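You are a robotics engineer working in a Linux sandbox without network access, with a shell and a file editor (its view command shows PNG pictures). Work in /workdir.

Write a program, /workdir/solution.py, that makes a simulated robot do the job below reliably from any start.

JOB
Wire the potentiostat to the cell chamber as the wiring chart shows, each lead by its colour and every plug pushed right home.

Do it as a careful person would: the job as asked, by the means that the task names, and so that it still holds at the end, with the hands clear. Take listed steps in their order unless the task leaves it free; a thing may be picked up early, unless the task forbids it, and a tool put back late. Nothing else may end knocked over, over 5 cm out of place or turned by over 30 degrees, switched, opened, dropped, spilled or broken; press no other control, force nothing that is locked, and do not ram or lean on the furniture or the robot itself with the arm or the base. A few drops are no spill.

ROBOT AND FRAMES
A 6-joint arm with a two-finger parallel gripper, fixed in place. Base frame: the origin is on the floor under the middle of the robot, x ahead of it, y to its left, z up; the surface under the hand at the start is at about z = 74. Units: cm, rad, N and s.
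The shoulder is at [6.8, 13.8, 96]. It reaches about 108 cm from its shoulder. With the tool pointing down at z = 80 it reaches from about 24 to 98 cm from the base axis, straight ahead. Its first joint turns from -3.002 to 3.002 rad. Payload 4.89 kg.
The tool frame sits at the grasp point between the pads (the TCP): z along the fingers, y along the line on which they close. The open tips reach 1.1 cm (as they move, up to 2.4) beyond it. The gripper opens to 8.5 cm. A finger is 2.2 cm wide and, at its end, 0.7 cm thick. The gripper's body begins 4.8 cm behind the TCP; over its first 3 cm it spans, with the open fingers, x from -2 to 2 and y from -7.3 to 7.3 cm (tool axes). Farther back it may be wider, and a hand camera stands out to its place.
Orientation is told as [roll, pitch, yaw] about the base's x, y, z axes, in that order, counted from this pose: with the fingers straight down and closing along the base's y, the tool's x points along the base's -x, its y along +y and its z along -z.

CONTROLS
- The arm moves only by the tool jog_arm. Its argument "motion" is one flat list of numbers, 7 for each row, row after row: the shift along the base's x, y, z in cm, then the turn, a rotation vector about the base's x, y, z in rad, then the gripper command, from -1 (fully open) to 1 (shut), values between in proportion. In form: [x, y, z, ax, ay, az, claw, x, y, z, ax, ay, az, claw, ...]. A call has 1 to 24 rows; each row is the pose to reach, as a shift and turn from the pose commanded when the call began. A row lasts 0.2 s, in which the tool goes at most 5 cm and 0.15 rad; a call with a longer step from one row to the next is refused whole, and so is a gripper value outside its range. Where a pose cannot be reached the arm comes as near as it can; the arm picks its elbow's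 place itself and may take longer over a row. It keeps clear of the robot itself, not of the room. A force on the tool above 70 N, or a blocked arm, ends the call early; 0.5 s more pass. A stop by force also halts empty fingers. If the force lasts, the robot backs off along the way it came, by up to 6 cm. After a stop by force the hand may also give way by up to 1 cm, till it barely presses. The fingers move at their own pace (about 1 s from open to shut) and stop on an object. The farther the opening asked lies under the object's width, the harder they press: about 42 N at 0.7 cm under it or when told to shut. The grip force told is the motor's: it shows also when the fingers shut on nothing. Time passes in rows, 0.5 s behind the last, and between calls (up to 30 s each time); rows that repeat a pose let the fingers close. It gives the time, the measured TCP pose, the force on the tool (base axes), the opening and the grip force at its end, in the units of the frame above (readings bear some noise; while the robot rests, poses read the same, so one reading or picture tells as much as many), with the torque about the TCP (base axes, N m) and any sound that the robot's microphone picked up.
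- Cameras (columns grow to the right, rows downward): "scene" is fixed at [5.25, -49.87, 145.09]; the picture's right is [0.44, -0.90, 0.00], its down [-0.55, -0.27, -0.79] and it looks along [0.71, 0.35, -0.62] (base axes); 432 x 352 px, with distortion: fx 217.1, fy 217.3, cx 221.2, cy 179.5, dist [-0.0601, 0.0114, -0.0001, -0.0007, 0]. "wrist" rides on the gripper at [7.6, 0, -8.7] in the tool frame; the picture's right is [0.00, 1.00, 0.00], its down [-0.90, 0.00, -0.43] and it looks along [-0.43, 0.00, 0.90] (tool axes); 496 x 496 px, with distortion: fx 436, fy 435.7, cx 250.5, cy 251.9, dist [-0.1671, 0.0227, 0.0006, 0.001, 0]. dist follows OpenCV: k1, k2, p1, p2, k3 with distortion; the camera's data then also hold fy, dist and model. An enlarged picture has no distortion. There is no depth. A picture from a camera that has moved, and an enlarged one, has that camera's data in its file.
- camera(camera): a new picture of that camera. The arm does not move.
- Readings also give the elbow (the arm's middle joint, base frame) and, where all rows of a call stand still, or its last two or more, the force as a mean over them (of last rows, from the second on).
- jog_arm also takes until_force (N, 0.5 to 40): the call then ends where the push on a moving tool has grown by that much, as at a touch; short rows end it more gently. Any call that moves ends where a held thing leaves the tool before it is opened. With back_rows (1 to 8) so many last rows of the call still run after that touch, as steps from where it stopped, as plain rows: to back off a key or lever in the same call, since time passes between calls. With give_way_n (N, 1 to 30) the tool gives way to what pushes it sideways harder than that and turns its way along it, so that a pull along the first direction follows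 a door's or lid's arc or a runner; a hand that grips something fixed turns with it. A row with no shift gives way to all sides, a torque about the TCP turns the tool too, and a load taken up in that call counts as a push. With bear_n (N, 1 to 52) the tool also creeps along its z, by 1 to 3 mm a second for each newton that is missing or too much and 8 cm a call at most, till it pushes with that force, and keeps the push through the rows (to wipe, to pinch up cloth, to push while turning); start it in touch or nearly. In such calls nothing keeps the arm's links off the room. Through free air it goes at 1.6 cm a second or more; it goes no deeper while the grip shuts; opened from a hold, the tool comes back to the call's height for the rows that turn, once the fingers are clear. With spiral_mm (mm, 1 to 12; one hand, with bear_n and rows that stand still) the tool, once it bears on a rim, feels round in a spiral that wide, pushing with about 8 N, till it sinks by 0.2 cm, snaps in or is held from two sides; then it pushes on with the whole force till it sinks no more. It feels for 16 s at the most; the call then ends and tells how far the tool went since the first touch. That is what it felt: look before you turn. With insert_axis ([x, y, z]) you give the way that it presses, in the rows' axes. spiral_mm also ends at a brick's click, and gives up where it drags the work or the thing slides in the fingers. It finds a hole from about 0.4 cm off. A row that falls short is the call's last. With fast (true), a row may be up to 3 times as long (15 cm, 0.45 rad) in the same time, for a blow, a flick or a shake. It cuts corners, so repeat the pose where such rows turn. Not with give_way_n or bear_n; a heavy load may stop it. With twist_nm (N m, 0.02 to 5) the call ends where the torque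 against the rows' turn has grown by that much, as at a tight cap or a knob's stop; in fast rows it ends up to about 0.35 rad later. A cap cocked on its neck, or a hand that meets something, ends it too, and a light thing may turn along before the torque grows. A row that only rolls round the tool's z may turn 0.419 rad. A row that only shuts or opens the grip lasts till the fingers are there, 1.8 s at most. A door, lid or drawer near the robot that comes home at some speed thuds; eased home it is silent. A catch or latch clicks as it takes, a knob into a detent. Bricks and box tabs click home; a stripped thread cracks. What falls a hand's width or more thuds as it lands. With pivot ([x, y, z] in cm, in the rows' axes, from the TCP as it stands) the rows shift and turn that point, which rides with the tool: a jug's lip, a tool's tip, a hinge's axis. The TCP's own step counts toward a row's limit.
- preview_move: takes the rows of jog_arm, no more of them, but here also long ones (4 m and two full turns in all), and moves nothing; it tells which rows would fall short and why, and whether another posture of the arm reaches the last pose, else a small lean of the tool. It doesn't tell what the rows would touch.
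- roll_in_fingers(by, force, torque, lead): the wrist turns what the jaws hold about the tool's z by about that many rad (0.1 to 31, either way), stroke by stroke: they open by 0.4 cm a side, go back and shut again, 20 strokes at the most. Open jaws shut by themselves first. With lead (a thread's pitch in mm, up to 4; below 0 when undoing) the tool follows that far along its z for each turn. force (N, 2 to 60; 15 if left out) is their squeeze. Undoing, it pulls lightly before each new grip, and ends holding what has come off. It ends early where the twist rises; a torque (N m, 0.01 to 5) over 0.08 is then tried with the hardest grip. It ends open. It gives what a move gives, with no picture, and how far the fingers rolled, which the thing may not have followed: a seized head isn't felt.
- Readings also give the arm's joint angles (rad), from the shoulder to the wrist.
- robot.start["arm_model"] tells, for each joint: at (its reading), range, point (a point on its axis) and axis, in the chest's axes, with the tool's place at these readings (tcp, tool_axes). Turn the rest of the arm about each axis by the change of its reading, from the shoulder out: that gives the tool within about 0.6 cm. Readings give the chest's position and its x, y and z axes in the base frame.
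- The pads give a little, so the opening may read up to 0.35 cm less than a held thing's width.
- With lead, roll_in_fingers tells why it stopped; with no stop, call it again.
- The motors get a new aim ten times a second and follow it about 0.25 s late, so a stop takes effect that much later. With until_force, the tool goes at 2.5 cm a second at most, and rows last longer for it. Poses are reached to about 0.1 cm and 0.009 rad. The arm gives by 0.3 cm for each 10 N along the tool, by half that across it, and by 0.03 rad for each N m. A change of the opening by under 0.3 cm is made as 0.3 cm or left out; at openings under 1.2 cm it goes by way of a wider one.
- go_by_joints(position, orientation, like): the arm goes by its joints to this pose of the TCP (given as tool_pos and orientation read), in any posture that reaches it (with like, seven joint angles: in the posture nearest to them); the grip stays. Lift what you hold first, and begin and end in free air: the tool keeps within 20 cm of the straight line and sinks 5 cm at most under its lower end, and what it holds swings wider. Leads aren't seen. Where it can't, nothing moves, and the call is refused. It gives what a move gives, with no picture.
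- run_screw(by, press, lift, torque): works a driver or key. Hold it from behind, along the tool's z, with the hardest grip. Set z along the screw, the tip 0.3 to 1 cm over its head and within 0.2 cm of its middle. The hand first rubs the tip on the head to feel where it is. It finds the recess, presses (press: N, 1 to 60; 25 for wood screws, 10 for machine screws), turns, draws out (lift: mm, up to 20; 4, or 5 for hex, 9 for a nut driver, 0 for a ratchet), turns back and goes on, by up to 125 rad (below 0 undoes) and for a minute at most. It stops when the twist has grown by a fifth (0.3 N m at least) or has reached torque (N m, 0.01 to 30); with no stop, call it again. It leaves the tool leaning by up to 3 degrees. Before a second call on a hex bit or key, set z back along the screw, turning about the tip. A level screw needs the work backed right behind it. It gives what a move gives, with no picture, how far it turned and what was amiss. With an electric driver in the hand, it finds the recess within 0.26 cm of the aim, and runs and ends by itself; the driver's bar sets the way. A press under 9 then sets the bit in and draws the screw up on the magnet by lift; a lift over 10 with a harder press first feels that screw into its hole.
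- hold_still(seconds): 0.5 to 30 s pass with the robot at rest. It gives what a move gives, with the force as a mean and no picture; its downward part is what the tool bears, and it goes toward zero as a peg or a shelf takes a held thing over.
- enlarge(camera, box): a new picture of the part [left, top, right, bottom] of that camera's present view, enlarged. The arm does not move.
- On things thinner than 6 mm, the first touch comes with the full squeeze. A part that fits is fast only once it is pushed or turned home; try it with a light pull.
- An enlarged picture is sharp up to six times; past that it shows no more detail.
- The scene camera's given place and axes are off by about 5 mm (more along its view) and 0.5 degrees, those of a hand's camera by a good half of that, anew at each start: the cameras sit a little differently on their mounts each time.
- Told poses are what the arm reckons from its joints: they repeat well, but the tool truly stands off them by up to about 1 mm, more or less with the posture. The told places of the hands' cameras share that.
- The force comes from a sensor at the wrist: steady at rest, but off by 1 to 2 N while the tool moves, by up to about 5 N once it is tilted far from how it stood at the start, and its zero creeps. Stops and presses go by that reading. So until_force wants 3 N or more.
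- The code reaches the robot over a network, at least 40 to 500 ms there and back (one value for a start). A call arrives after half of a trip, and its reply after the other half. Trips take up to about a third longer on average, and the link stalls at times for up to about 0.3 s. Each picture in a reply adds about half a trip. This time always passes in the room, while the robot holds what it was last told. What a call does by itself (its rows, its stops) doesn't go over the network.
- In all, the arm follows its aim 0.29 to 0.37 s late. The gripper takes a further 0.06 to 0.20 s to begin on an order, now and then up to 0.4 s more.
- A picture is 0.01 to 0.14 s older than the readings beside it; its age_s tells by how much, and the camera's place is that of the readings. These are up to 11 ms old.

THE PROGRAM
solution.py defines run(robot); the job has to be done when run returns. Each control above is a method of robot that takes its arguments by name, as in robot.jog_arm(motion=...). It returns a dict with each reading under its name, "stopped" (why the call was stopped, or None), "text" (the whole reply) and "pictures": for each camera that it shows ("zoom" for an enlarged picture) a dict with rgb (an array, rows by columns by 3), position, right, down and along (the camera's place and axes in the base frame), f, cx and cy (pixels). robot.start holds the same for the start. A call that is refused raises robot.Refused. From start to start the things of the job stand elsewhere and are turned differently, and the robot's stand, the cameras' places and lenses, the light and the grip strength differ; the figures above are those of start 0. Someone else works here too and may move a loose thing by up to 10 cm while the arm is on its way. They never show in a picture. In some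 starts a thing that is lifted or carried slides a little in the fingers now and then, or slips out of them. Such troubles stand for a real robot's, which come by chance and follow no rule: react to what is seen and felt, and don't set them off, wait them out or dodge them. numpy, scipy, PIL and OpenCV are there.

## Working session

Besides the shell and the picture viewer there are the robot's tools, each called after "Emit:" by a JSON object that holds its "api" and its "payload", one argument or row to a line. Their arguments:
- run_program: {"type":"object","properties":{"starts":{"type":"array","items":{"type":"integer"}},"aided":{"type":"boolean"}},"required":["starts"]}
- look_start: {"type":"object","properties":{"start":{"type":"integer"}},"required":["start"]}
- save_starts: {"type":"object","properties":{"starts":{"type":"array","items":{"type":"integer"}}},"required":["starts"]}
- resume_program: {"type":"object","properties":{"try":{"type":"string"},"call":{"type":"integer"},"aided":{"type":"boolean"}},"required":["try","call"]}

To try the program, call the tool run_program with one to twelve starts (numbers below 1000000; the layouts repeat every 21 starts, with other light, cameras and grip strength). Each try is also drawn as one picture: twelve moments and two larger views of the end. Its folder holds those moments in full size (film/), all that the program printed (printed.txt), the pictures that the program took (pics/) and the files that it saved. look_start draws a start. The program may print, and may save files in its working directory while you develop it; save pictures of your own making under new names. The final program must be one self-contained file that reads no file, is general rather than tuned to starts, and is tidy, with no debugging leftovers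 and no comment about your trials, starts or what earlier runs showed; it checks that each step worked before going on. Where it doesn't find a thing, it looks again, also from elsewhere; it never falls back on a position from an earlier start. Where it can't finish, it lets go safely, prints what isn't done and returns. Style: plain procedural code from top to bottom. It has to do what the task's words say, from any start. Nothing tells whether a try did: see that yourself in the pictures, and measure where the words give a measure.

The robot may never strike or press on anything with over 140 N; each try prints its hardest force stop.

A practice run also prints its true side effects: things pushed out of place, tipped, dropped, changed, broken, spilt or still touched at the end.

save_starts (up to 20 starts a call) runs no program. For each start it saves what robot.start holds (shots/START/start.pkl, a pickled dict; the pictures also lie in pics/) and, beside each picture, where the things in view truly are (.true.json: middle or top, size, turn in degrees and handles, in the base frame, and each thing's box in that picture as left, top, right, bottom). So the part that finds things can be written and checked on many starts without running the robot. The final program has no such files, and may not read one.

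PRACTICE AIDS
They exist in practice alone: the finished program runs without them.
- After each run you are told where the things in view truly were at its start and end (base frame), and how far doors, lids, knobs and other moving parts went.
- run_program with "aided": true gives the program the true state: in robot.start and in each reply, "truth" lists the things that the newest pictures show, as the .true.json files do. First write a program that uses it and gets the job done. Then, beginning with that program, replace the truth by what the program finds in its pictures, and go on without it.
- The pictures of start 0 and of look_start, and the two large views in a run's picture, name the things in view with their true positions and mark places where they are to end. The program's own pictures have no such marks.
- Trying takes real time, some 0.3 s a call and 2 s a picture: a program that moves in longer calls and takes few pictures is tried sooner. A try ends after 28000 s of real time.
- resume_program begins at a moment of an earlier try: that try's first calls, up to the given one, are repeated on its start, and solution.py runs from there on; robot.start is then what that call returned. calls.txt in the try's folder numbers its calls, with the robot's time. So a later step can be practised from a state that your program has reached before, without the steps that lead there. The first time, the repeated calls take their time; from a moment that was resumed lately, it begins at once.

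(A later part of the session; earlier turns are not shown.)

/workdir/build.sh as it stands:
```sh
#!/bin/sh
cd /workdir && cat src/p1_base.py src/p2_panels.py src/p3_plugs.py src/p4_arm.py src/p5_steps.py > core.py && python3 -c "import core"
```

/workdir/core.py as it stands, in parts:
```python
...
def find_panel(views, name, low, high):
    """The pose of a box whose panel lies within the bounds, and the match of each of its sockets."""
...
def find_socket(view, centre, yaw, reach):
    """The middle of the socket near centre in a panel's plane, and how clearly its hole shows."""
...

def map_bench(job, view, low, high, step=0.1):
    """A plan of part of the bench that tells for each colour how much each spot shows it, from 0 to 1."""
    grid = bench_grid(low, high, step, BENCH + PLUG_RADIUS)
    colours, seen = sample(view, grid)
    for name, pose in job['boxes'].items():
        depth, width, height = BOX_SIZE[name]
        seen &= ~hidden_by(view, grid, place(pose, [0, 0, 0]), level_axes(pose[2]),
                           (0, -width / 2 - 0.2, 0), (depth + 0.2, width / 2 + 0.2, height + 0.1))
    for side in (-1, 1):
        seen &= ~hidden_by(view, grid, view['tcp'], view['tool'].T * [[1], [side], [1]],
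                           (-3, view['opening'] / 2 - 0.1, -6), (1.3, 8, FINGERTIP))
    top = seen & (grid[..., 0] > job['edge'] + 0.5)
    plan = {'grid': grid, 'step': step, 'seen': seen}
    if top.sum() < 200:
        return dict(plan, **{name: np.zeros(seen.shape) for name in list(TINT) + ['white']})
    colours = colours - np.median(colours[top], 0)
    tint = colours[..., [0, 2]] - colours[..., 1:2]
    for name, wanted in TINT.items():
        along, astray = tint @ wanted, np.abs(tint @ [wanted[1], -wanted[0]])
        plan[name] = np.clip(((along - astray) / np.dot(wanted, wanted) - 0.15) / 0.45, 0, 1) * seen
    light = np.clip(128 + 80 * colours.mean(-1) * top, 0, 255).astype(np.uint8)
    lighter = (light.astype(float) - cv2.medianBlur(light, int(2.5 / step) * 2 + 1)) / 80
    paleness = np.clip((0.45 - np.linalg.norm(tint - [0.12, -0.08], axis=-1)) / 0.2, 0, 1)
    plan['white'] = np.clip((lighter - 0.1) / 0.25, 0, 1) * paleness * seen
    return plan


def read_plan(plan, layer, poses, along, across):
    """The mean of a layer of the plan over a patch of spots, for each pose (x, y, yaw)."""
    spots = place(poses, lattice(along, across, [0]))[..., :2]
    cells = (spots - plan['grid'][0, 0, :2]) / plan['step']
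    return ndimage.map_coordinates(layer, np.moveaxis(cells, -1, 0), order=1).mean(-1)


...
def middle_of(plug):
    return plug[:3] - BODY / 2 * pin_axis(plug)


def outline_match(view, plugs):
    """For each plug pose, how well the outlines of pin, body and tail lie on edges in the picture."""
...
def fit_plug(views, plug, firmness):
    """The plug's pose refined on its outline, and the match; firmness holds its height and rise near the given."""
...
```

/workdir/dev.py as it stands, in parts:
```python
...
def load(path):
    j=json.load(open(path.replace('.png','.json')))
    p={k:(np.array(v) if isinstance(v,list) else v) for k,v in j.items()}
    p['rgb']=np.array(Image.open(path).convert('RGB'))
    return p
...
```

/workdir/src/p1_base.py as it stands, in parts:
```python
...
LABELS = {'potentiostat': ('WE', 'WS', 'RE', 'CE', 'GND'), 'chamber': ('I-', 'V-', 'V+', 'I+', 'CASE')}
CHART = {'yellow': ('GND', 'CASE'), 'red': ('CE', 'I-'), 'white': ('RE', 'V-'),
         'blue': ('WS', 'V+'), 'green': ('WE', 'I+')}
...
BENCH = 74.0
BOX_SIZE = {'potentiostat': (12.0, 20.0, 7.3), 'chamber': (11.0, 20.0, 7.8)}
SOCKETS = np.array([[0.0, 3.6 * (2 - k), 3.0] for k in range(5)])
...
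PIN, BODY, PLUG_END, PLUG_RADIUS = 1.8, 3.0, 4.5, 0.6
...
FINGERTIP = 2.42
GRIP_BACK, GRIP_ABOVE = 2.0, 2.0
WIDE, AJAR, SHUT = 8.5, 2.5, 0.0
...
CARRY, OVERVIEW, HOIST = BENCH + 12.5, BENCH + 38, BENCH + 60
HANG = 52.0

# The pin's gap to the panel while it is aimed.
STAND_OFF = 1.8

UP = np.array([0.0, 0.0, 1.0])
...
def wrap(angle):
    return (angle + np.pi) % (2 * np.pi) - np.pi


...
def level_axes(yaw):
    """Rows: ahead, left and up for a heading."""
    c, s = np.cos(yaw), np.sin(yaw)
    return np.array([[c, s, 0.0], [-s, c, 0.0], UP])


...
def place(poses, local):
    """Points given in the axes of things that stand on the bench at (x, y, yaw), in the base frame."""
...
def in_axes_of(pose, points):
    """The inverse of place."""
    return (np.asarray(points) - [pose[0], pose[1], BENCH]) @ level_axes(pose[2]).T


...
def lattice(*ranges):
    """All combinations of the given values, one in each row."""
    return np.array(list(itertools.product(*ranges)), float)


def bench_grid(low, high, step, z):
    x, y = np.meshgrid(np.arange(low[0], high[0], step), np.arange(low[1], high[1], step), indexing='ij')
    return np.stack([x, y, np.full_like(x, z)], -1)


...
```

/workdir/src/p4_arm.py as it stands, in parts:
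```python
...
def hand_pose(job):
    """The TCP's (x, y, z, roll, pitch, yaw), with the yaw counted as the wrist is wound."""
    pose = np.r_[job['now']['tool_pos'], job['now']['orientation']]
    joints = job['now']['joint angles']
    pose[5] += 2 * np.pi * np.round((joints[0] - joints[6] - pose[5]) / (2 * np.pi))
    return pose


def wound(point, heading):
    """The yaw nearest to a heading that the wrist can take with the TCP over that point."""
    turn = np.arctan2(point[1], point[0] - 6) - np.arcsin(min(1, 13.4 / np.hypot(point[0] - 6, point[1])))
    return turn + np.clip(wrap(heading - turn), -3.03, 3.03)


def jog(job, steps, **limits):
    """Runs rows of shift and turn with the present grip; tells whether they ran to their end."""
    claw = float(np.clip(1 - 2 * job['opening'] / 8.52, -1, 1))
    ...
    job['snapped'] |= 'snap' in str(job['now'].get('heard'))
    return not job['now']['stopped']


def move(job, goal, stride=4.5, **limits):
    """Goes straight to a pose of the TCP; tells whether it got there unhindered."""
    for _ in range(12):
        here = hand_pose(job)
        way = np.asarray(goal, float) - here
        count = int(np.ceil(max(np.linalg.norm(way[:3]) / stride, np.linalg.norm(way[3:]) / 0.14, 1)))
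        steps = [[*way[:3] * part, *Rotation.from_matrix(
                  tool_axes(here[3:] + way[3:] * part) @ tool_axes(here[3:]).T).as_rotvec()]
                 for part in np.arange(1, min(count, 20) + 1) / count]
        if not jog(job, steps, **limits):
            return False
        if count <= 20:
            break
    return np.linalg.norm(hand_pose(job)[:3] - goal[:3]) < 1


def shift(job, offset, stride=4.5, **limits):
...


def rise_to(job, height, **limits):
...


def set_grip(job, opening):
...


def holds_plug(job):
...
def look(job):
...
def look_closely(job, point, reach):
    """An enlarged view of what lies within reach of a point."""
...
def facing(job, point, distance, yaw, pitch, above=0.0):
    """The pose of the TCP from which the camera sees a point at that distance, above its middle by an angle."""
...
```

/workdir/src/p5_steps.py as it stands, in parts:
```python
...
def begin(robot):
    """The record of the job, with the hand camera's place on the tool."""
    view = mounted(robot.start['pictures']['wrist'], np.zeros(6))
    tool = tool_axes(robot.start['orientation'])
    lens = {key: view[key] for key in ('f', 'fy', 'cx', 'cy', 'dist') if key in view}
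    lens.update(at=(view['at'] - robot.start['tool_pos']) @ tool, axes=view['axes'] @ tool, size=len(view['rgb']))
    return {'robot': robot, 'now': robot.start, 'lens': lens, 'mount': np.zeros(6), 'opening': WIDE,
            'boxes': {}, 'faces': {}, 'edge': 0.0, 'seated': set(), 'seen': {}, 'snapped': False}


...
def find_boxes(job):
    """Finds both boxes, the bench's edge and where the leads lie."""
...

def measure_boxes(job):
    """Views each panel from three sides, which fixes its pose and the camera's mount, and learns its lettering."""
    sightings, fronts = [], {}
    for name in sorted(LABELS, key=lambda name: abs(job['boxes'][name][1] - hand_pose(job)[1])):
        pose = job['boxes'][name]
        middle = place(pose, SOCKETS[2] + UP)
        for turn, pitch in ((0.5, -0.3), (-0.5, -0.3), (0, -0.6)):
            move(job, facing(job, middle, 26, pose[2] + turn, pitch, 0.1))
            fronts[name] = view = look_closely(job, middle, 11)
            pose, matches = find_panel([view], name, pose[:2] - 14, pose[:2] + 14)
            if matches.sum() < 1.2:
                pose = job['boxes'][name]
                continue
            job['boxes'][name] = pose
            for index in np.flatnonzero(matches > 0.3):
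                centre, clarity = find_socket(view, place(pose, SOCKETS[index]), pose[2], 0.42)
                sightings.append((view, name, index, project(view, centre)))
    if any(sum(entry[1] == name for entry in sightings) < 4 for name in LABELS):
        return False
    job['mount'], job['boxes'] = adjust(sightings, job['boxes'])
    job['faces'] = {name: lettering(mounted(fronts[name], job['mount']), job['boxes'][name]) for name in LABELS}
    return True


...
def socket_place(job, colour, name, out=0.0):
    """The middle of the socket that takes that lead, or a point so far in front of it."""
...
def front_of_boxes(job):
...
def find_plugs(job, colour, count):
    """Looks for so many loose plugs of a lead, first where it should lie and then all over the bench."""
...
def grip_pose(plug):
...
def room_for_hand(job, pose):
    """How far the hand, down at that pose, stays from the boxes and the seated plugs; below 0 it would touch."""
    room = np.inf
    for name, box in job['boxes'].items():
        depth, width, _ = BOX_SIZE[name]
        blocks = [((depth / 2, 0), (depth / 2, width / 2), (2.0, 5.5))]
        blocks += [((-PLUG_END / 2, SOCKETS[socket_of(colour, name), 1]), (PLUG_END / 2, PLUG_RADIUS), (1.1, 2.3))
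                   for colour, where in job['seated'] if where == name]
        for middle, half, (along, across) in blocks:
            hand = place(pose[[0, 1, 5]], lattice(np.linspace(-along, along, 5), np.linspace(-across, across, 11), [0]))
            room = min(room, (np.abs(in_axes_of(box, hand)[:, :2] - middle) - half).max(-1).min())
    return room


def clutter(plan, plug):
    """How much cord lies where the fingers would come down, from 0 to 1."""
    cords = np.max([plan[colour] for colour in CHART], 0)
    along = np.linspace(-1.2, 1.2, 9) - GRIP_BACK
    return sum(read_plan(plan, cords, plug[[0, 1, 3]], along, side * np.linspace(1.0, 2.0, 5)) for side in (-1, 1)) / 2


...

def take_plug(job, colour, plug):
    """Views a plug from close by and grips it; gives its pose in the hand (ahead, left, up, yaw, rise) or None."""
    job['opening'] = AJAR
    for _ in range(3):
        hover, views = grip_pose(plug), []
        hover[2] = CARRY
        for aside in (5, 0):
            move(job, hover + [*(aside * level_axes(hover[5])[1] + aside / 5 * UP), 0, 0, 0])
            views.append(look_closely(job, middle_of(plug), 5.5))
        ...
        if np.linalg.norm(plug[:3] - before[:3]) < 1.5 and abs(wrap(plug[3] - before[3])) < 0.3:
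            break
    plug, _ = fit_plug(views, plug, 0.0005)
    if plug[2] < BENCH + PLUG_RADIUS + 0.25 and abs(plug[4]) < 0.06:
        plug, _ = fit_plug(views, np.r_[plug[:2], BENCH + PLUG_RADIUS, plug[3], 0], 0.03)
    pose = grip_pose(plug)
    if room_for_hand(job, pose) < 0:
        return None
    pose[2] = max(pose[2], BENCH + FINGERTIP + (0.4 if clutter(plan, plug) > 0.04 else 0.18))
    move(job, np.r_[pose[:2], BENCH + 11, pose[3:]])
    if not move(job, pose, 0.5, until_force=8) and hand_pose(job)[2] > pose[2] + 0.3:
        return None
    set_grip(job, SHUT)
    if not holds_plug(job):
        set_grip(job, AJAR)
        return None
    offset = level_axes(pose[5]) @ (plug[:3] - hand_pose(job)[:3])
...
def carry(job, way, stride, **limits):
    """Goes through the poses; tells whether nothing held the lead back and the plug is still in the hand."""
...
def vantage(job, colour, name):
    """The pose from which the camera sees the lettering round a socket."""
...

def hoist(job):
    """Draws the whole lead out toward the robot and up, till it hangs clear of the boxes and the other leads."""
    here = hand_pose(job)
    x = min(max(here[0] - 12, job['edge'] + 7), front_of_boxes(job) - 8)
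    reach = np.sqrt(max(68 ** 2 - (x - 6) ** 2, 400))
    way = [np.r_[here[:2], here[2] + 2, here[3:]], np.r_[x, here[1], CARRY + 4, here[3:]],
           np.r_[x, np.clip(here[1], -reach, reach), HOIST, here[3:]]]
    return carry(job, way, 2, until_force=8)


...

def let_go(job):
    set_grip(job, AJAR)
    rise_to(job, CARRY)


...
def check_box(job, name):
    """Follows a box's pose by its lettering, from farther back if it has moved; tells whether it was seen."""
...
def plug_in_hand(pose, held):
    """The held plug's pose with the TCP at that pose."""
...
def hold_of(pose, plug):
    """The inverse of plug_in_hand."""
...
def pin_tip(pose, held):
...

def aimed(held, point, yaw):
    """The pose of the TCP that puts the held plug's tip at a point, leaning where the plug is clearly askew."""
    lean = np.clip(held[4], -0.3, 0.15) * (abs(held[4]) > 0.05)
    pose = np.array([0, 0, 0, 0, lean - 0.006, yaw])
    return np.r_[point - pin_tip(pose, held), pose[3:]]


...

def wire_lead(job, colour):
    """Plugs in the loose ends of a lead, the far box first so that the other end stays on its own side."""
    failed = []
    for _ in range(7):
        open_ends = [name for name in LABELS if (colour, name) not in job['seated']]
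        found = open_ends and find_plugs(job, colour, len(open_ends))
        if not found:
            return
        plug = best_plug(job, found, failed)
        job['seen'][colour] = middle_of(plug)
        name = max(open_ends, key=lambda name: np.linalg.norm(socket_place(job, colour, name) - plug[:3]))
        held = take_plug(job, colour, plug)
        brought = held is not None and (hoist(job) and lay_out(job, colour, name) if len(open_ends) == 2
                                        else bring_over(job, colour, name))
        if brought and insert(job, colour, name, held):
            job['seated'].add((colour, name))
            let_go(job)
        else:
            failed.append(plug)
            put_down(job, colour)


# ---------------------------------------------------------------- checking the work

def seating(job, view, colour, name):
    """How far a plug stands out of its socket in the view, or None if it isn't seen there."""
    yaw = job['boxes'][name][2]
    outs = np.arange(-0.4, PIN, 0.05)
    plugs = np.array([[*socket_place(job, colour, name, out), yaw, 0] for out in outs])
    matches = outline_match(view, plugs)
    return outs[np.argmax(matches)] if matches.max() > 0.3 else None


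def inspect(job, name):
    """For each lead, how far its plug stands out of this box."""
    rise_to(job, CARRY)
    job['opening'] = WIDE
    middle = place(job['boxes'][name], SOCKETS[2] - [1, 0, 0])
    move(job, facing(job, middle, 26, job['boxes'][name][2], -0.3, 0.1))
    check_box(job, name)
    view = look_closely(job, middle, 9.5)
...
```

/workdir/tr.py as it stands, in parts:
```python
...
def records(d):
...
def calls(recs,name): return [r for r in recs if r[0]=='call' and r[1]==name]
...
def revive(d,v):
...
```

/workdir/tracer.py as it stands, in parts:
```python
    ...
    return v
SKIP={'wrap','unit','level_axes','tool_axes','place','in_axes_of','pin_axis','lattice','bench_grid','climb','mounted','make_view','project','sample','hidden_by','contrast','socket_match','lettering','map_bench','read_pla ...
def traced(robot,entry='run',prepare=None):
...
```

View /workdir/tmp/a.png

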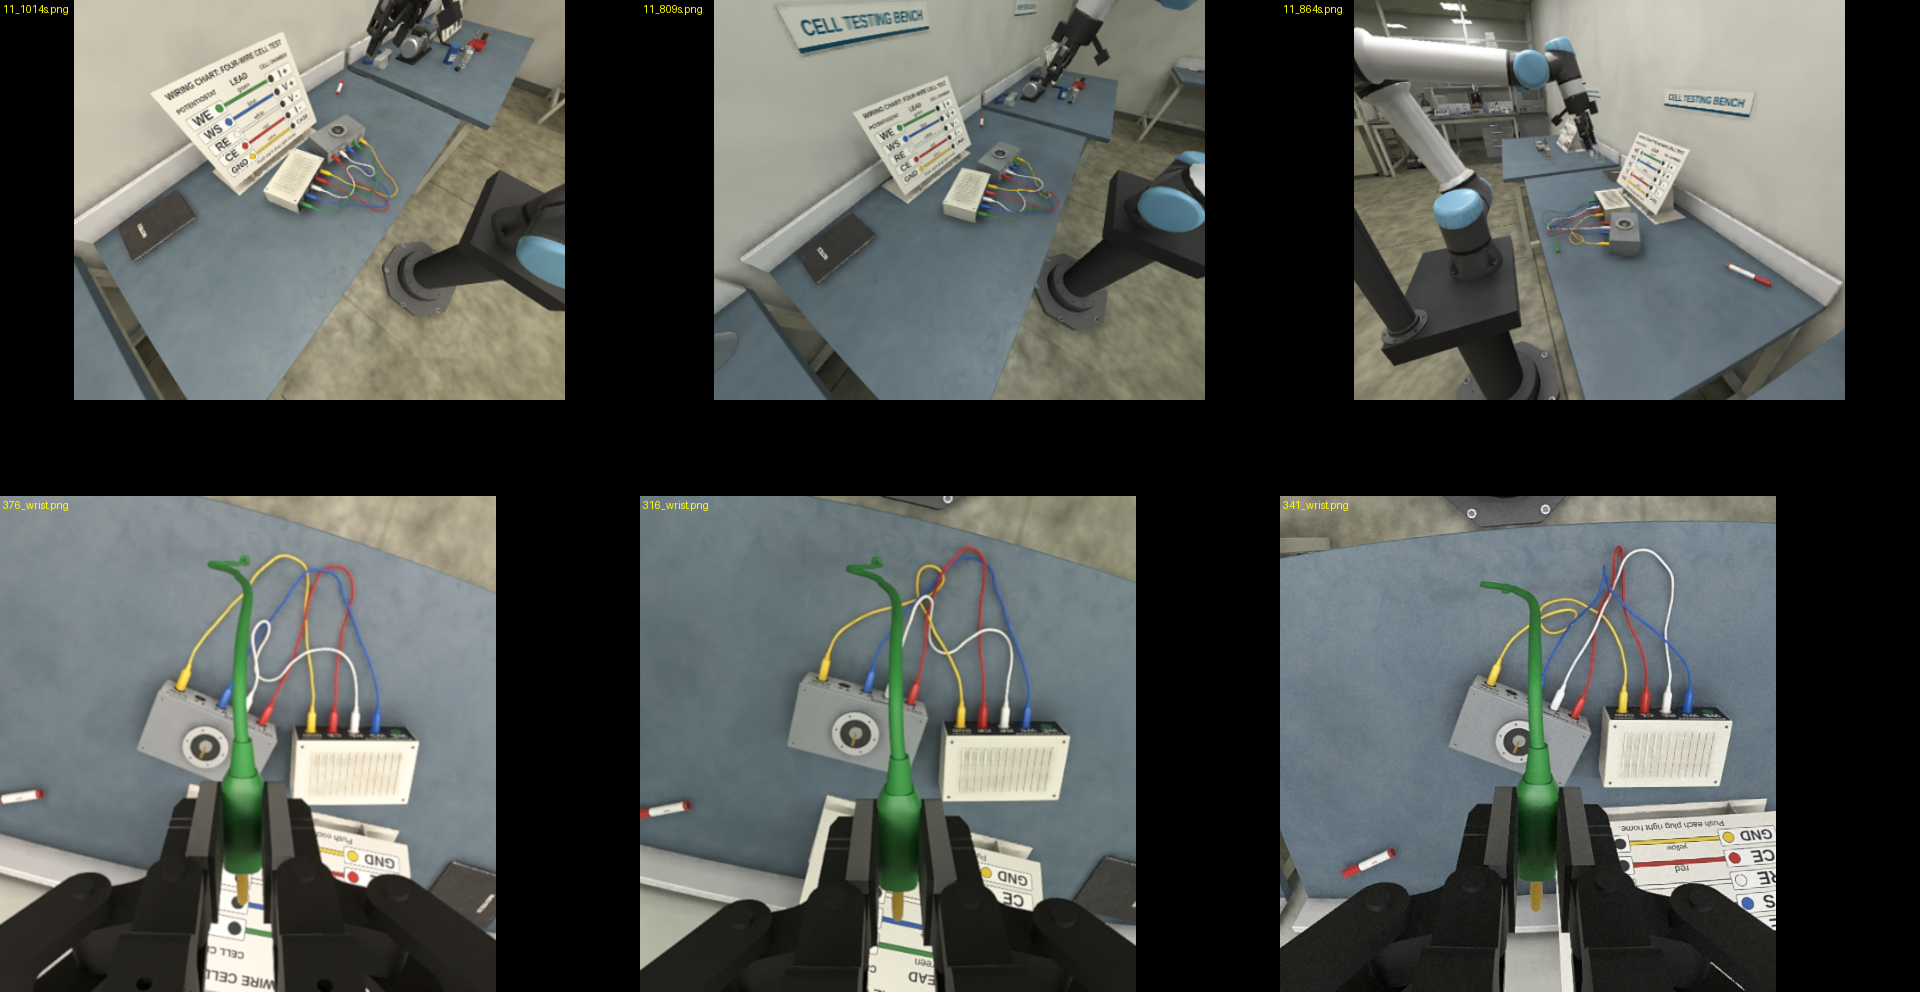

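```bash
cd /workdir; python3 - <<'E'
def sub(s,a,b,new):
    i=s.index(a); j=s.index(b,i) if b else len(s)
    return s[:i]+new+s[j:]
p='src/p1_base.py'; s=open(p).read()
s=s.replace("""# The pin's gap to the panel while it is aimed.
STAND_OFF = 1.8
""","""# The arm: how near to its base it gets down to the bench, how far out it hoists, how far its wrist turns.
NEAREST, FARTHEST, WRIST_TURN = 33.3, 61.0, 3.02

# The pin's gap to the panel while it is aimed, and how deep it goes before it meets the socket's spring.
STAND_OFF, FREE_DEPTH = 1.8, 1.4
""")
open(p,'w').write(s)

p='src/p3_plugs.py'; s=open(p).read()
s=s.replace('''def map_bench(job, view, low, high, step=0.1):
    """A plan of part of the bench that tells for each colour how much each spot shows it, from 0 to 1."""
    grid = bench_grid(low, high, step, BENCH + PLUG_RADIUS)''','''def map_bench(job, view, low, high, step=0.1, height=PLUG_RADIUS):
    """A plan of part of the bench that tells for each colour how much each spot shows it, from 0 to 1."""
    grid = bench_grid(low, high, step, BENCH + height)''')
open(p,'w').write(s)

p='src/p4_arm.py'; s=open(p).read()
s=sub(s,'def wound','def jog','''def arm_turn(point):
    """The angle of the first joint with the TCP over a point."""
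    return np.arctan2(point[1], point[0] - 6) - np.arcsin(min(1, 13.4 / np.hypot(point[0] - 6, point[1])))


def wound(point, heading):
    """The yaw nearest to a heading that the wrist can take with the TCP over that point."""
    return arm_turn(point) + np.clip(wrap(heading - arm_turn(point)), -WRIST_TURN, WRIST_TURN)


''')
s=s.replace('''    for _ in range(12):
        here = hand_pose(job)
        way = np.asarray(goal, float) - here
''','''    goal = np.r_[goal[:5], np.clip(goal[5], arm_turn(goal) - WRIST_TURN, arm_turn(goal) + WRIST_TURN)]
    for _ in range(12):
        here = hand_pose(job)
        way = goal - here
''')
open(p,'w').write(s)

p='src/p5_steps.py'; s=open(p).read()
s=s.replace("'seated': set(), 'seen': {}, 'snapped': False}","'seated': set(), 'felt': set(), 'seen': {}, 'snapped': False}")
s=s.replace('''def measure_boxes(job):''','''def crowding(job, name, other):
    """How far the other box stands sideways from the path to this box's nearest socket; below 0 it is in the path."""
    depth, width, _ = BOX_SIZE[other]
    footprint = place(job['boxes'][other], lattice(np.linspace(0, depth, 12), (-width / 2, width / 2), [0]))
    ahead, left, _ = in_axes_of(job['boxes'][name], footprint).T
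    left = (left * np.sign(left.mean()))[(ahead > -10) & (ahead < -0.5)]
    return left.min(initial=np.inf) - SOCKETS[0, 1]


def make_room(job):
    """Slides a box sideways if it stands in front of the other one's sockets; tells whether they are free."""
    for name, other in itertools.permutations(LABELS):
        for _ in range(3):
            gap = crowding(job, name, other)
            if gap > 3.6:
                break
            pose, (depth, width, _) = job['boxes'][other], BOX_SIZE[other]
            side = np.sign(pose[1] - job['boxes'][name][1])
            away = side * level_axes(pose[2])[1]
            start = place(pose, [depth / 2, -side * (width / 2 + 2.5), 4.5])
            rise_to(job, CARRY)
            job['opening'] = 5.5
            move(job, [*start[:2], CARRY, 0, 0, pose[2] + side * np.pi / 2])
            if not shift(job, (start[2] - CARRY) * UP, 1, until_force=8):
                return False
            shift(job, (6.6 - gap) * away, 0.4, until_force=40)
            slid = (hand_pose(job)[:3] - start) @ away - 1.4
            shift(job, -1.5 * away, 1)
            rise_to(job, CARRY)
            job['opening'] = WIDE
            middle = place(pose, SOCKETS[2]) + slid * away
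            move(job, facing(job, middle, 34, pose[2], -0.3, 0.1))
            pose, matches = find_panel([look(job)], other, middle[:2] - 16, middle[:2] + 16)
            if matches.sum() < 1.6:
                return False
            job['boxes'][other] = pose
    return all(crowding(job, *names) > 3.6 for names in itertools.permutations(LABELS))


def measure_boxes(job):''')
s=s.replace('''    """How far the hand, down at that pose, stays from the boxes and the seated plugs; below 0 it would touch."""
    room = np.inf''','''    """How far the hand, down at that pose, stays from the robot, the boxes and the seated plugs; below 0 it can't."""
    room = np.hypot(*pose[:2]) - NEAREST''')
s=sub(s,'def clutter','def take_plug','''def clutter(plan, poses):
    """How much cord or plug lies where the fingers would come down, for each pose (x, y, yaw), from 0 to 1."""
    cords = np.max([plan[colour] for colour in CHART], 0)
    return read_plan(plan, cords, poses, np.linspace(-1.2, 1.2, 9), np.r_[-2:-0.9:0.25, 1:2.1:0.25])


def best_plug(job, found, failed):
    """The plug that is easiest to take, of those that the hand has room for and has not failed on, or None."""
    choices = []
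    for plug, plan in found:
        pose = grip_pose(plug)
        if room_for_hand(job, pose) > 0 and all(np.linalg.norm(plug[:3] - other[:3]) > 1 for other in failed):
            choices.append((8 * clutter(plan, pose[[0, 1, 5]]) + 3 * abs(wrap(pose[5] - plug[3])), plug))
    return min(choices, key=lambda choice: choice[0])[1] if choices else None


''')
s=s.replace("clutter(plan, plug) > 0.04","clutter(plan, pose[[0, 1, 5]]) > 0.04")
s=sub(s,'def hoist','def let_go','''def within_hoist(x, y):
    """The point nearest to (x, y) over which the arm reaches the hoisting height."""
    offset = np.array([x - 6, y])
    return np.r_[offset * min(1, FARTHEST / np.linalg.norm(offset)) + [6, 0], HOIST]


def hoist(job):
    """Draws the whole lead out toward the robot and up, till it hangs clear of the boxes and the other leads."""
    here = hand_pose(job)
    x = min(max(here[0] - 12, job['edge'] + 7, NEAREST + 2), front_of_boxes(job) - 8)
    span = np.sqrt(max(FARTHEST ** 2 - (x - 6) ** 2, 400))
    top = within_hoist(x, np.clip(here[1], -span, span))
    way = [here[:3] + 2 * UP, [x, here[1], CARRY + 4], top]
    if carry(job, [np.r_[point, here[3:]] for point in way], 2, until_force=8):
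        return True
    # A cord that is caught on a box's foot comes free under a firmer pull from above, which eases that side up.
    sides = [place(pose, [4.5, side, 0]) for pose in job['boxes'].values() for side in (-12.5, 12.5)]
    above = within_hoist(*min(sides, key=lambda side: abs(side[1] - here[1]))[:2])
    way = [[*above[:2], max(hand_pose(job)[2], CARRY + 2)], above, top]
    return holds_plug(job) and carry(job, [np.r_[point, here[3:]] for point in way], 2, until_force=22)


def clear_spot(job, colour, wish):
    """A spot near the wished one that is clear of other leads, the boxes, the bench's edge and the robot."""
    front = front_of_boxes(job)
    plan = map_bench(job, look(job), (job['edge'], wish[1] - 22), (front, wish[1] + 22), 0.2)
    cords = ndimage.gaussian_filter(np.max([plan[other] for other in CHART if other != colour], 0), 3 / plan['step'])
    x, y, _ = np.moveaxis(plan['grid'], -1, 0)
    cost = (40 * cords + ~plan['seen'] + np.hypot(x - wish[0], y - wish[1]) / 8 + np.maximum(x + 10 - front, 0) / 3
            + np.maximum(job['edge'] + 8 - x, 0) + np.maximum(NEAREST + 5 - np.hypot(x, y), 0))
    job['seen'][colour] = plan['grid'].reshape(-1, 3)[np.argmin(cost)]
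    return job['seen'][colour][:2]


def lay_out(job, colour, name):
    """Lands the free plug of the hanging lead on the other box's side and pays the cord out toward the socket."""
    socket, goal = socket_place(job, colour, name), vantage(job, colour, name)
    side = np.sign(sum(pose[1] - job['boxes'][name][1] for pose in job['boxes'].values()))
    wish = np.array([(job['edge'] + front_of_boxes(job)) / 2, socket[1] + 32 * side])
    ahead = 5.5 * level_axes(goal[5])[0, :2]
    if not carry(job, [np.r_[within_hoist(*wish + ahead), 0, 0, goal[5]]], 2.5):
        return False
    above = within_hoist(*clear_spot(job, colour, wish) + ahead)
    taut = np.sqrt(max((HANG - 4) ** 2 - np.sum((goal[:2] - above[:2]) ** 2), 400))
    way = [above, [*above[:2], BENCH + HANG - 1], [*goal[:2], BENCH + taut], goal[:3]]
    return carry(job, [np.r_[point, 0, 0, goal[5]] for point in way], 2)


def bring_over(job, colour, name):
    """Brings the second plug of a lead along the front of the boxes to its socket."""
    here, goal = hand_pose(job), vantage(job, colour, name)
    way = [here[:3] + 2 * UP, [min(here[0], front_of_boxes(job) - 5), here[1], CARRY]]
    return carry(job, [np.r_[point, here[3:]] for point in way] + [np.r_[goal[:3], 0, 0, goal[5]]], 2, until_force=8)


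def put_down(job, colour):
    """Lays what the hand holds on a clear part of the bench and takes the hand away."""
    here = hand_pose(job)
    job['seen'][colour] = np.r_[here[:2], BENCH]
    if job['opening'] == SHUT and job['now']['gripper_width'] > 0.15:
        lane = (job['edge'] + front_of_boxes(job)) / 2
        if move(job, [lane + 3, here[1], BENCH + 24, 0, 0, here[5]], 2, until_force=8):
            spot = clear_spot(job, colour, [lane, here[1]])
            move(job, [*spot, BENCH + 10, 0, 0, here[5]], 2, until_force=8)
        move(job, [*hand_pose(job)[:2], BENCH + FINGERTIP + 0.6, 0, 0, here[5]], 1, until_force=5)
    let_go(job)


def shift_by_cord(job, colour):
    """Moves a lead by a pinch on its cord where no plug of it can be taken; tells whether a cord was seen."""
    spot = job['seen'].get(colour, hand_pose(job))
    rise_to(job, CARRY)
    job['opening'] = WIDE
    for distance, reach in ((44, 26), (24, 7)):
        station = facing(job, np.r_[spot[:2], BENCH], distance, 0, 0.1, 0.2)
        move(job, np.r_[max(station[0], NEAREST), station[1:]])
        plan = map_bench(job, look(job), spot[:2] - reach, spot[:2] + reach, height=0.3)
        points = plan['grid'][plan[colour] > 0.6]
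        points = points[(points[:, 0] > job['edge'] + 2) & (points[:, 0] < front_of_boxes(job) + 14)]
        poses = np.array([[x, y, yaw] for x, y, _ in points[::len(points) // 200 + 1] for yaw in np.r_[-1.5:1.6:0.2]])
        if not len(poses):
            return False
        along = np.linspace(-1.2, 1.2, 7)
        thin = read_plan(plan, plan[colour], poses, along, [0]) - read_plan(plan, plan[colour], poses, along, (-0.5, 0.5))
        merit = thin - 4 * clutter(plan, poses) - np.linalg.norm(poses[:, :2] - spot[:2], axis=1) / 25
        poses = [np.r_[x, y, CARRY, 0, 0, yaw] for x, y, yaw in poses[np.argsort(-merit)][thin[np.argsort(-merit)] > 0.4]]
        spot = next((pose for pose in poses if room_for_hand(job, pose) > 0.5), None)
        if spot is None:
            return False
    job['opening'] = AJAR
    move(job, spot)
    shift(job, (BENCH + FINGERTIP + 0.03 - CARRY) * UP, 0.5, until_force=6)
    set_grip(job, SHUT)
    if job['now']['gripper_width'] > 0.15:
        shift(job, 8 * UP, 1, until_force=8)
    put_down(job, colour)
    return True


''')
s=sub(s,'def aimed','def wire_lead','''def aimed(held, point, yaw, lean=0.0):
    """The pose of the TCP that puts the held plug's tip at a point, with the pin level but for a lean."""
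    pose = np.array([0, 0, 0, 0, np.clip(held[4], -0.3, 0.25) + lean - 0.004, yaw])
    return np.r_[point - pin_tip(pose, held), pose[3:]]


def slid(held, along, tilt):
    """A plug's pose in the hand after it has slid forward and tilted up between the pads."""
    return held + [along + GRIP_BACK * (np.cos(tilt) - 1), 0, GRIP_BACK * np.sin(tilt), 0, tilt]


def sight_pin(job, colour, name, held):
    """From one view of both: the plug's pose in the hand, or None if it isn't held well, and its socket's middle."""
    box, pose = job['boxes'][name], hand_pose(job)
    view = look_closely(job, plug_in_hand(pose, held)[:3], 4.2)
    fits = []
    for tilt in np.arange(-0.32, 0.33, 0.04):
        plugs = np.array([plug_in_hand(pose, slid(held, along, tilt - held[4])) for along in np.arange(-1.2, 1.3, 0.1)])
        fits.append(fit_plug([view], plugs[np.argmax(outline_match(view, plugs))], 0.01))
    plug, match = max(fits, key=lambda fit: fit[1] - 0.04 * abs(fit[0][4] + pose[4] - held[4]))
    held = hold_of(pose, plug)
    # The outline shows only part of a tilt, and a very small one not reliably.
    held[4] = held[4] + np.clip(0.3 * held[4], -0.03, 0.03) + 0.008 if abs(held[4] + 0.008) > 0.028 else 0
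    socket, clarity = find_socket(view, socket_place(job, colour, name), box[2], 0.5)
    socket = view['at'] + (socket - view['at']) * (BENCH + SOCKETS[0, 2] - view['at'][2]) / (socket - view['at'])[2]
    return held if match > 0.5 else None, socket if clarity > 0.2 else socket_place(job, colour, name)


def push(job, inward, distance, force):
    """Creeps along the socket's axis till the force is reached."""
    count = int(np.clip(np.ceil(distance / 0.1), 1, 24))
    jog(job, [[*inward * distance * (row + 1) / count, 0, 0, 0] for row in range(count)], until_force=force)


def pin_depth(job, held, socket, yaw):
    return (pin_tip(hand_pose(job), held) - socket) @ level_axes(yaw)[0]


def start_pin(job, held, socket, yaw):
    """Gets the pin into the hole, feeling for it where it meets the rim; gives the plug's pose in the hand or None."""
    inward = level_axes(yaw)[0]
    for _ in range(3):
        for _ in range(2):
            move(job, aimed(held, socket - 0.4 * inward, yaw), 0.5, until_force=9)
        push(job, inward, PIN + 0.7, 9)
        touch = pin_depth(job, held, socket, yaw)
        if job['snapped'] or touch > FREE_DEPTH - 0.3:
            return held
        jog(job, [np.zeros(6)] * 3, bear_n=10, spiral_mm=6, insert_axis=inward.tolist())
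        depth = pin_depth(job, held, socket, yaw)
        if job['snapped'] or depth - touch > 0.7 or (depth - touch > 0.25 and depth > 0.9):
            return np.r_[held[0] + max(-touch, 0), held[1:4], (held[4] + hand_pose(job)[4] - 0.015) / 2]
        # A touch that comes early or late shows how far the plug was misjudged along the line of sight.
        held = held + np.clip(0.1 - touch, -0.8, 0.8) * np.array([1, 0, -0.94, 0, 0])
        shift(job, -(max(depth, touch, 0) + 1.2) * inward, 0.5)
    return None


def push_home(job, held, socket, yaw):
    """Pushes till the started plug snaps in, rocking it a little if it binds; gives how far it still stands out."""
    for lean, force in ((0, 18), (0.04, 20), (-0.03, 20), (0.01, 26)):
        if not job['snapped']:
            move(job, aimed(held, pin_tip(hand_pose(job), held), yaw, lean), 0.5)
            push(job, level_axes(yaw)[0], max(PIN - pin_depth(job, held, socket, yaw), 0) + 0.25 + force / 50, force)
    return PIN - pin_depth(job, held, socket, yaw)


def press_again(job, socket, yaw, out):
    """Takes a new, straight grip on a plug that stands so far out and pushes; tells whether it was there."""
    held, inward = np.array([GRIP_BACK, 0, -GRIP_ABOVE, 0, 0]), level_axes(yaw)[0]
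    pose = aimed(held, socket + (PIN - np.clip(out, 0, 1.2)) * inward, yaw)
    let_go(job)
    move(job, np.r_[pose[:2], CARRY, pose[3:]])
    move(job, pose, 0.5, until_force=8)
    set_grip(job, SHUT)
    if not holds_plug(job):
        return False
    job['snapped'] = False
    push_home(job, held, socket, yaw)
    return True


def insert(job, colour, name, held):
    """Aims the held plug at its socket and pushes it in; tells whether it sits there."""
    if not (carry(job, [vantage(job, colour, name)], 2, until_force=10) and check_box(job, name)):
        return False
    yaw = job['boxes'][name][2]
    inward = level_axes(yaw)[0]
    goal = aimed(held, socket_place(job, colour, name, STAND_OFF), yaw)
    if not (carry(job, [goal + [*(6 * UP - 1.5 * inward), 0, 0, 0]], 2.5) and carry(job, [goal], 0.5, until_force=6)):
        return False
    held, socket = sight_pin(job, colour, name, held)
    job['snapped'] = False
    held = None if held is None else start_pin(job, held, socket, yaw)
    if held is None:
        return False
    out = push_home(job, held, socket, yaw)
    return job['snapped'] or press_again(job, socket, yaw, out)


''')
s=sub(s,'def wire_lead',None,'''def wire_lead(job, colour):
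    """Plugs in the loose ends of a lead, the far box first so that the other end stays on its own side."""
    failed = []
    for _ in range(7):
        open_ends = [name for name in LABELS if (colour, name) not in job['seated']]
        if not open_ends:
            return
        found = find_plugs(job, colour, len(open_ends))
        plug = best_plug(job, found, failed)
        if found:
            job['seen'][colour] = middle_of(found[0][0] if plug is None else plug)
        if plug is None:
            if shift_by_cord(job, colour):
                continue
            return
        name = max(open_ends, key=lambda name: np.linalg.norm(socket_place(job, colour, name) - plug[:3]))
        held = take_plug(job, colour, plug)
        brought = held is not None and (hoist(job) and lay_out(job, colour, name) if len(open_ends) == 2
                                        else bring_over(job, colour, name))
        if brought and insert(job, colour, name, held):
            job['seated'].add((colour, name))
            let_go(job)
        else:
            failed.append(plug)
            put_down(job, colour)


# ---------------------------------------------------------------- checking the work

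def seating(job, view, colour, name):
    """How far a plug stands out of its socket in the view, or None if it isn't seen there."""
    yaw, socket = job['boxes'][name][2], socket_place(job, colour, name)
    outs = np.arange(-0.2, 1.5, 0.05)
    plugs = np.array([[*socket_place(job, colour, name, out), yaw, 0] for out in outs])
    best = np.argmax(outline_match(view, plugs))
    plan = map_bench(job, view, socket[:2] - 9, socket[:2] + 9, height=SOCKETS[0, 2])
    shown = read_plan(plan, plan[colour], plugs[best, [0, 1, 3]], np.linspace(-2.8, -1.2, 5), (-0.35, 0, 0.35))
    return outs[best] if shown > 0.5 else None


def check_plugs(job, name):
    """Looks at a box's plugs and presses on each that doesn't show as home; tells whether none needed that."""
    rise_to(job, CARRY)
    job['opening'] = WIDE
    middle = place(job['boxes'][name], SOCKETS[2] - [1, 0, 0])
    move(job, facing(job, middle, 26, job['boxes'][name][2], -0.3, 0.1))
    check_box(job, name)
    view = look_closely(job, middle, 10)
    outs = {colour: seating(job, view, colour, name) for colour in CHART if (colour, name) in job['seated']}
    doubtful = [colour for colour, out in outs.items()
                if ((colour, name) not in job['felt'] if out is None else out > 0.22)]
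    for colour in doubtful:
        if press_again(job, socket_place(job, colour, name), job['boxes'][name][2], outs[colour] or 0):
            job['felt'].add((colour, name))
        else:
            job['seated'].discard((colour, name))
        let_go(job)
    return not doubtful


def run(robot):
    job = begin(robot)
    if not (find_boxes(job) and make_room(job) and measure_boxes(job)):
        rise_to(job, OVERVIEW)
        print('Not done: no lead is plugged in, as the two panels were not found and free.')
        return
    for _ in range(3):
        for colour in CHART:
            wire_lead(job, colour)
        unsure = [name for name in LABELS if not check_plugs(job, name)]
        missing = [f'{colour} at the {name}' for colour in CHART for name in LABELS
                   if (colour, name) not in job['seated']]
        if not (unsure or missing):
            break
    rise_to(job, OVERVIEW)
    if missing:
        print('Not plugged in:', ', '.join(missing))
    if unsure:
        print('Not every plug was seen to be right home at:', ', '.join(unsure))
    if not (unsure or missing):
        print('Done: all ten plugs are home.')
''')
open(p,'w').write(s)
E
sed -i "s/'front_of_boxes',/'front_of_boxes','arm_turn','within_hoist','slid','pin_depth','clutter','room_for_hand',/" tracer.py
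sed -i "s/|free_\\\\w+|clear_\\\\w+|pull_\\\\w+|draw_\\\\w+/|shift_by_cord|make_room|check_plugs/" summ.py
./build.sh && cp devsol.py solution.py && python3 - <<'E'
import sys,time,pickle; sys.path.insert(0,'/workdir')
import core,tr,numpy as np
for s in range(20):
    B=pickle.load(open(f'tmp/boxes{s}.pkl','rb')); job={'boxes':B}
    print(s,'%.1f %.1f'%(core.crowding(job,'potentiostat','chamber'),core.crowding(job,'chamber','potentiostat')),end='; ')
print()
for s in (1,5,6,12):
    d=f'runs/011_start{s}'; recs=tr.records(d); out=[]
    for r in tr.calls(recs,'seating'):
        job,v,c,n=r[4]; v=tr.revive(d,v); o=core.seating(job,v,c,n); out.append(f"{c[0]}{n[0]} {'--' if o is None else '%.2f'%o}")
    print(s,' '.join(out))
E
grep -n "make_room\|shift_by" summ.py | head -2
```

```text
0 5.8 26.0; 1 24.1 5.3; 2 5.6 24.3; 3 6.2 inf; 4 inf 12.8; 5 4.5 24.0; 6 5.4 25.3; 7 4.3 inf; 8 6.0 inf; 9 5.0 24.8; 10 23.8 5.3; 11 24.2 3.9; 12 23.6 4.1; 13 inf 4.7; 14 5.8 25.9; 15 5.2 24.5; 16 4.5 23.9; 17 3.8 24.1; 18 -4.9 inf; 19 4.3 24.6; 
1 yp -0.20 rp -0.05 wp -0.10 bp -0.10 gp -0.15 yc -0.00 rc -0.10 wc -0.05 bc -0.10 gc -0.05
5 yp -0.20 rp -0.15 wp -- bp -0.15 gp -- yc 0.15 rc -0.05 wc -- bc -0.05 gc --
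6 yp -0.15 rp -0.10 wp -0.15 bp -0.15 gp -0.15 yc -0.05 rc -0.05 wc -0.05 bc -0.10 gc -0.10
12 yp -0.20 rp -0.10 wp -0.15 bp -0.15 gp -0.20 yc -0.00 rc -0.10 wc -0.05 bc 0.25 gc --
12:        elif re.match(r'< (take_plug|hoist|lay_out|bring_over|check_box|start_pin|insert|press_again|shift_by_cord|make_room|check_plugs) ',t):
```

```bash
cd /workdir; python3 - <<'E'
p='src/p5_steps.py'; s=open(p).read()
s=s.replace("if gap > 3.6:","if gap > 3:").replace("crowding(job, *names) > 3.6","crowding(job, *names) > 3")
s=s.replace("""                if ((colour, name) not in job['felt'] if out is None else out > 0.22)]""","""                if (0.2 if out is None else out) > (0.27 if (colour, name) in job['felt'] else 0.12)]""")
open(p,'w').write(s)
E
./build.sh
```

```text
(no output)
```

Emit:
{"api": "run_program", "payload": {
  "starts": [5,8,10,18],
  "aided": true
}}

```text
start 5: the program ran to its end; ended at 1013 s after 493 calls; force stops 0; side effects: none; picture: runs/013_start5/film.png
truly, at the start (base frame, cm): yellow lead middle [79.0, 55.1, 74.2]; yellow plug middle [63.6, 54.5, 74.6], turned -80.0 degrees; yellow plug middle [64.4, 50.2, 74.6], turned -80.0 degrees; blue lead middle [62.2, 48.7, 74.2]; blue plug middle [46.9, 48.4, 74.6], turned -55.0 degrees; blue plug middle [49.5, 44.9, 74.6], turned -55.0 degrees; red lead middle [72.3, 35.6, 74.2]; red plug middle [57.6, 33.2, 74.6], turned -82.0 degrees; red plug middle [58.2, 28.9, 74.6], turned -82.0 degrees; white lead middle [60.1, -14.1, 74.6]; white plug middle [51.9, -4.7, 74.6], turned -66.0 degrees; white plug middle [53.7, -8.7, 74.6], turned -66.0 degrees; green lead middle [62.8, -14.5, 74.2]; green plug middle [47.7, -17.5, 74.6], turned -70.0 degrees; green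 plug middle [49.2, -21.6, 74.6], turned -70.0 degrees; cell chamber middle [66.7, -2.6, 77.9], turned -106.0 degrees
truly, at the end (base frame, cm): yellow lead middle [50.3, 3.1, 76.3]; yellow plug middle [58.7, -7.9, 77.0], turned 74.0 degrees; yellow plug middle [68.4, 13.7, 77.0], turned 91.0 degrees; blue lead middle [52.1, 16.0, 75.4]; blue plug middle [60.7, -0.9, 77.0], turned 74.0 degrees; blue plug middle [68.1, 24.4, 77.0], turned 92.0 degrees; red lead middle [51.2, 11.1, 75.0]; red plug middle [62.6, 6.0, 77.0], turned 74.0 degrees; red plug middle [68.3, 17.3, 77.0], turned 91.0 degrees; white lead middle [54.2, 7.1, 76.0]; white plug middle [68.2, 20.8, 77.0], turned 92.0 degrees; white plug middle [61.7, 2.5, 77.0], turned -106.0 degrees; green lead middle [56.2, 11.3, 77.4]; green plug middle [68.0, 28.1, 77.0], turned 91.0 degrees; green plug middle [59.7, -4.4, 77.0], turned -106.0 degrees; cell chamber middle [66.8, -2.6, 77.9], turned -106.0 degrees
Done: all ten plugs are home.

start 8: the program ran to its end; ended at 998 s after 390 calls; force stops 0; side effects: none; picture: runs/013_start8/film.png
truly, at the start (base frame, cm): yellow lead middle [68.7, 40.7, 74.2]; yellow plug middle [57.1, 50.9, 74.6], turned -123.0 degrees; yellow plug middle [54.7, 47.3, 74.6], turned -123.0 degrees; blue lead middle [51.0, 35.1, 74.2]; blue plug middle [39.1, 44.8, 74.6], turned -121.0 degrees; blue plug middle [36.9, 41.0, 74.6], turned -121.0 degrees; red lead middle [70.0, 28.2, 74.2]; red plug middle [54.8, 25.9, 74.6], turned -73.0 degrees; red plug middle [56.0, 21.7, 74.7], turned -72.0 degrees; white lead middle [51.7, -5.9, 74.2]; white plug middle [37.1, -10.7, 74.6], turned -64.0 degrees; white plug middle [39.0, -14.6, 74.6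], turned -64.0 degrees; green lead middle [53.6, -30.8, 74.2]; green plug middle [41.8, -21.0, 74.6], turned -122.0 degrees; green plug middle [39.5, -24.7, 74.6], turned -122.0 degrees; cell chamber middle [64.8, -6.9, 77.9], turned -94.0 degrees
truly, at the end (base frame, cm): yellow lead middle [45.4, -1.5, 77.0]; yellow plug middle [56.5, -12.3, 77.0], turned 80.0 degrees; yellow plug middle [61.3, 9.6, 77.0], turned -90.0 degrees; blue lead middle [46.0, 8.5, 75.7]; blue plug middle [57.9, -5.3, 77.0], turned 80.0 degrees; blue plug middle [61.4, 20.4, 77.0], turned 72.0 degrees; red lead middle [50.8, 5.5, 75.4]; red plug middle [59.2, 1.8, 77.0], turned 79.0 degrees; red plug middle [61.4, 13.2, 77.0], turned -91.0 degrees; white lead middle [45.6, 9.0, 75.3]; white plug middle [58.5, -1.7, 77.0], turned 80.0 degrees; white plug middle [61.4, 16.8, 77.0], turned 89.0 degrees; green lead middle [47.8, 9.0, 76.3]; green plug middle [61.5, 24.0, 77.0], turned 90.0 degrees; green plug middle [57.3, -8.8, 77.0], turned 80.0 degrees; cell chamber middle [64.1, -6.4, 77.9], turned -100.0 degrees
Done: all ten plugs are home.

start 10: the program ran to its end; ended at 934 s after 385 calls; force stops 0; side effects: none; picture: runs/013_start10/film.png
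truly, at the start (base frame, cm): yellow lead middle [73.2, 60.0, 74.2]; yellow plug middle [59.0, 65.8, 74.6], turned -104.0 degrees; yellow plug middle [57.9, 61.6, 74.6], turned -104.0 degrees; blue lead middle [63.3, 45.9, 74.2]; blue plug middle [48.3, 49.2, 74.6], turned -94.0 degrees; blue plug middle [47.9, 44.8, 74.6], turned -94.0 degrees; red lead middle [68.0, 30.0, 74.2]; red plug middle [53.3, 34.4, 74.6], turned -98.0 degrees; red plug middle [52.6, 30.0, 74.6], turned -98.0 degrees; white lead middle [62.7, -22.4, 74.2]; white plug middle [48.6, -16.2, 74.6], turned -106.0 degrees; white plug middle [47.5, -20.5, 74.6], turned -105.0 degrees; green lead middle [70.2, -25.2, 74.4]; green plug middle [55.2, -29.3, 74.6], turned -67.0 degrees; potentiostat middle [66.7, 20.2, 77.6], turned -79.0 degrees; cell chamber middle [66.3, -4.5, 77.9], turned -104.0 degrees
truly, at the end (base frame, cm): yellow lead middle [45.8, 1.2, 75.8]; yellow plug middle [58.5, -9.9, 77.0], turned 76.0 degrees; yellow plug middle [61.2, 11.9, 77.0], turned -69.0 degrees; blue lead middle [45.2, 7.8, 75.4]; blue plug middle [60.2, -2.9, 77.0], turned 76.0 degrees; blue plug middle [57.4, 22.0, 77.0], turned 111.0 degrees; red lead middle [53.7, 9.6, 76.3]; red plug middle [62.0, 4.0, 77.0], turned 76.0 degrees; red plug middle [59.9, 15.3, 77.0], turned 110.0 degrees; white lead middle [45.5, 9.1, 75.2]; white plug middle [61.1, 0.6, 77.0], turned 76.0 degrees; white plug middle [58.6, 18.6, 77.0], turned 111.0 degrees; green lead middle [47.0, 7.7, 77.0]; green plug middle [56.1, 25.3, 77.0], turned 111.0 degrees; green plug middle [59.3, -6.4, 77.0], turned -104.0 degrees; cell chamber middle [66.3, -4.5, 77.9], turned -104.0 degrees
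Done: all ten plugs are home.

start 18: the program ran to its end; ended at 884 s after 378 calls; force stops 0; side effects: none; picture: runs/013_start18/film.png
truly, at the start (base frame, cm): yellow lead middle [73.8, 57.4, 74.4]; yellow plug middle [61.6, 66.8, 74.6], turned -116.0 degrees; yellow plug middle [59.2, 62.6, 74.6], turned -117.0 degrees; blue lead middle [75.7, 58.4, 74.3]; blue plug middle [60.8, 57.1, 74.6], turned -83.0 degrees; blue plug middle [61.1, 53.0, 74.6], turned -83.0 degrees; red lead middle [78.6, 51.1, 74.4]; red plug middle [64.1, 48.5, 74.6], turned -70.0 degrees; red plug middle [64.3, 43.9, 74.6], turned -69.0 degrees; white lead middle [63.4, -0.4, 74.2]; white plug middle [48.0, -0.2, 74.6], turned -83.0 degrees; white plug middle [48.6, -4.6, 74.6], turned -83.0 degrees; green lead middle [79.3, -23.4, 74.2]; green plug middle [64.3, -20.2, 74.6], turned -94.0 degrees; green plug middle [64.0, -24.6, 74.6], turned -94.0 degrees; cell chamber middle [60.2, 17.6, 77.9], turned -96.0 degrees
truly, at the end (base frame, cm): yellow lead middle [48.2, 16.9, 75.2]; yellow plug middle [67.7, 23.3, 77.0], turned -98.0 degrees; yellow plug middle [52.6, 1.6, 77.0], turned 84.0 degrees; blue lead middle [48.0, 23.9, 75.5]; blue plug middle [67.7, 34.1, 77.0], turned 91.0 degrees; blue plug middle [53.3, 8.7, 77.0], turned 84.0 degrees; red lead middle [47.7, 24.7, 75.1]; red plug middle [53.9, 15.9, 77.0], turned 85.0 degrees; red plug middle [67.7, 26.9, 77.0], turned 90.0 degrees; white lead middle [47.8, 25.0, 75.2]; white plug middle [53.6, 12.3, 77.0], turned 84.0 degrees; white plug middle [67.7, 30.5, 77.0], turned 90.0 degrees; green lead middle [50.5, 22.8, 76.5]; green plug middle [67.7, 37.7, 77.0], turned 90.0 degrees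; green plug middle [52.9, 5.2, 77.0], turned 84.0 degrees; cell chamber middle [59.6, 8.1, 77.9], turned -96.0 degrees
Done: all ten plugs are home.
```

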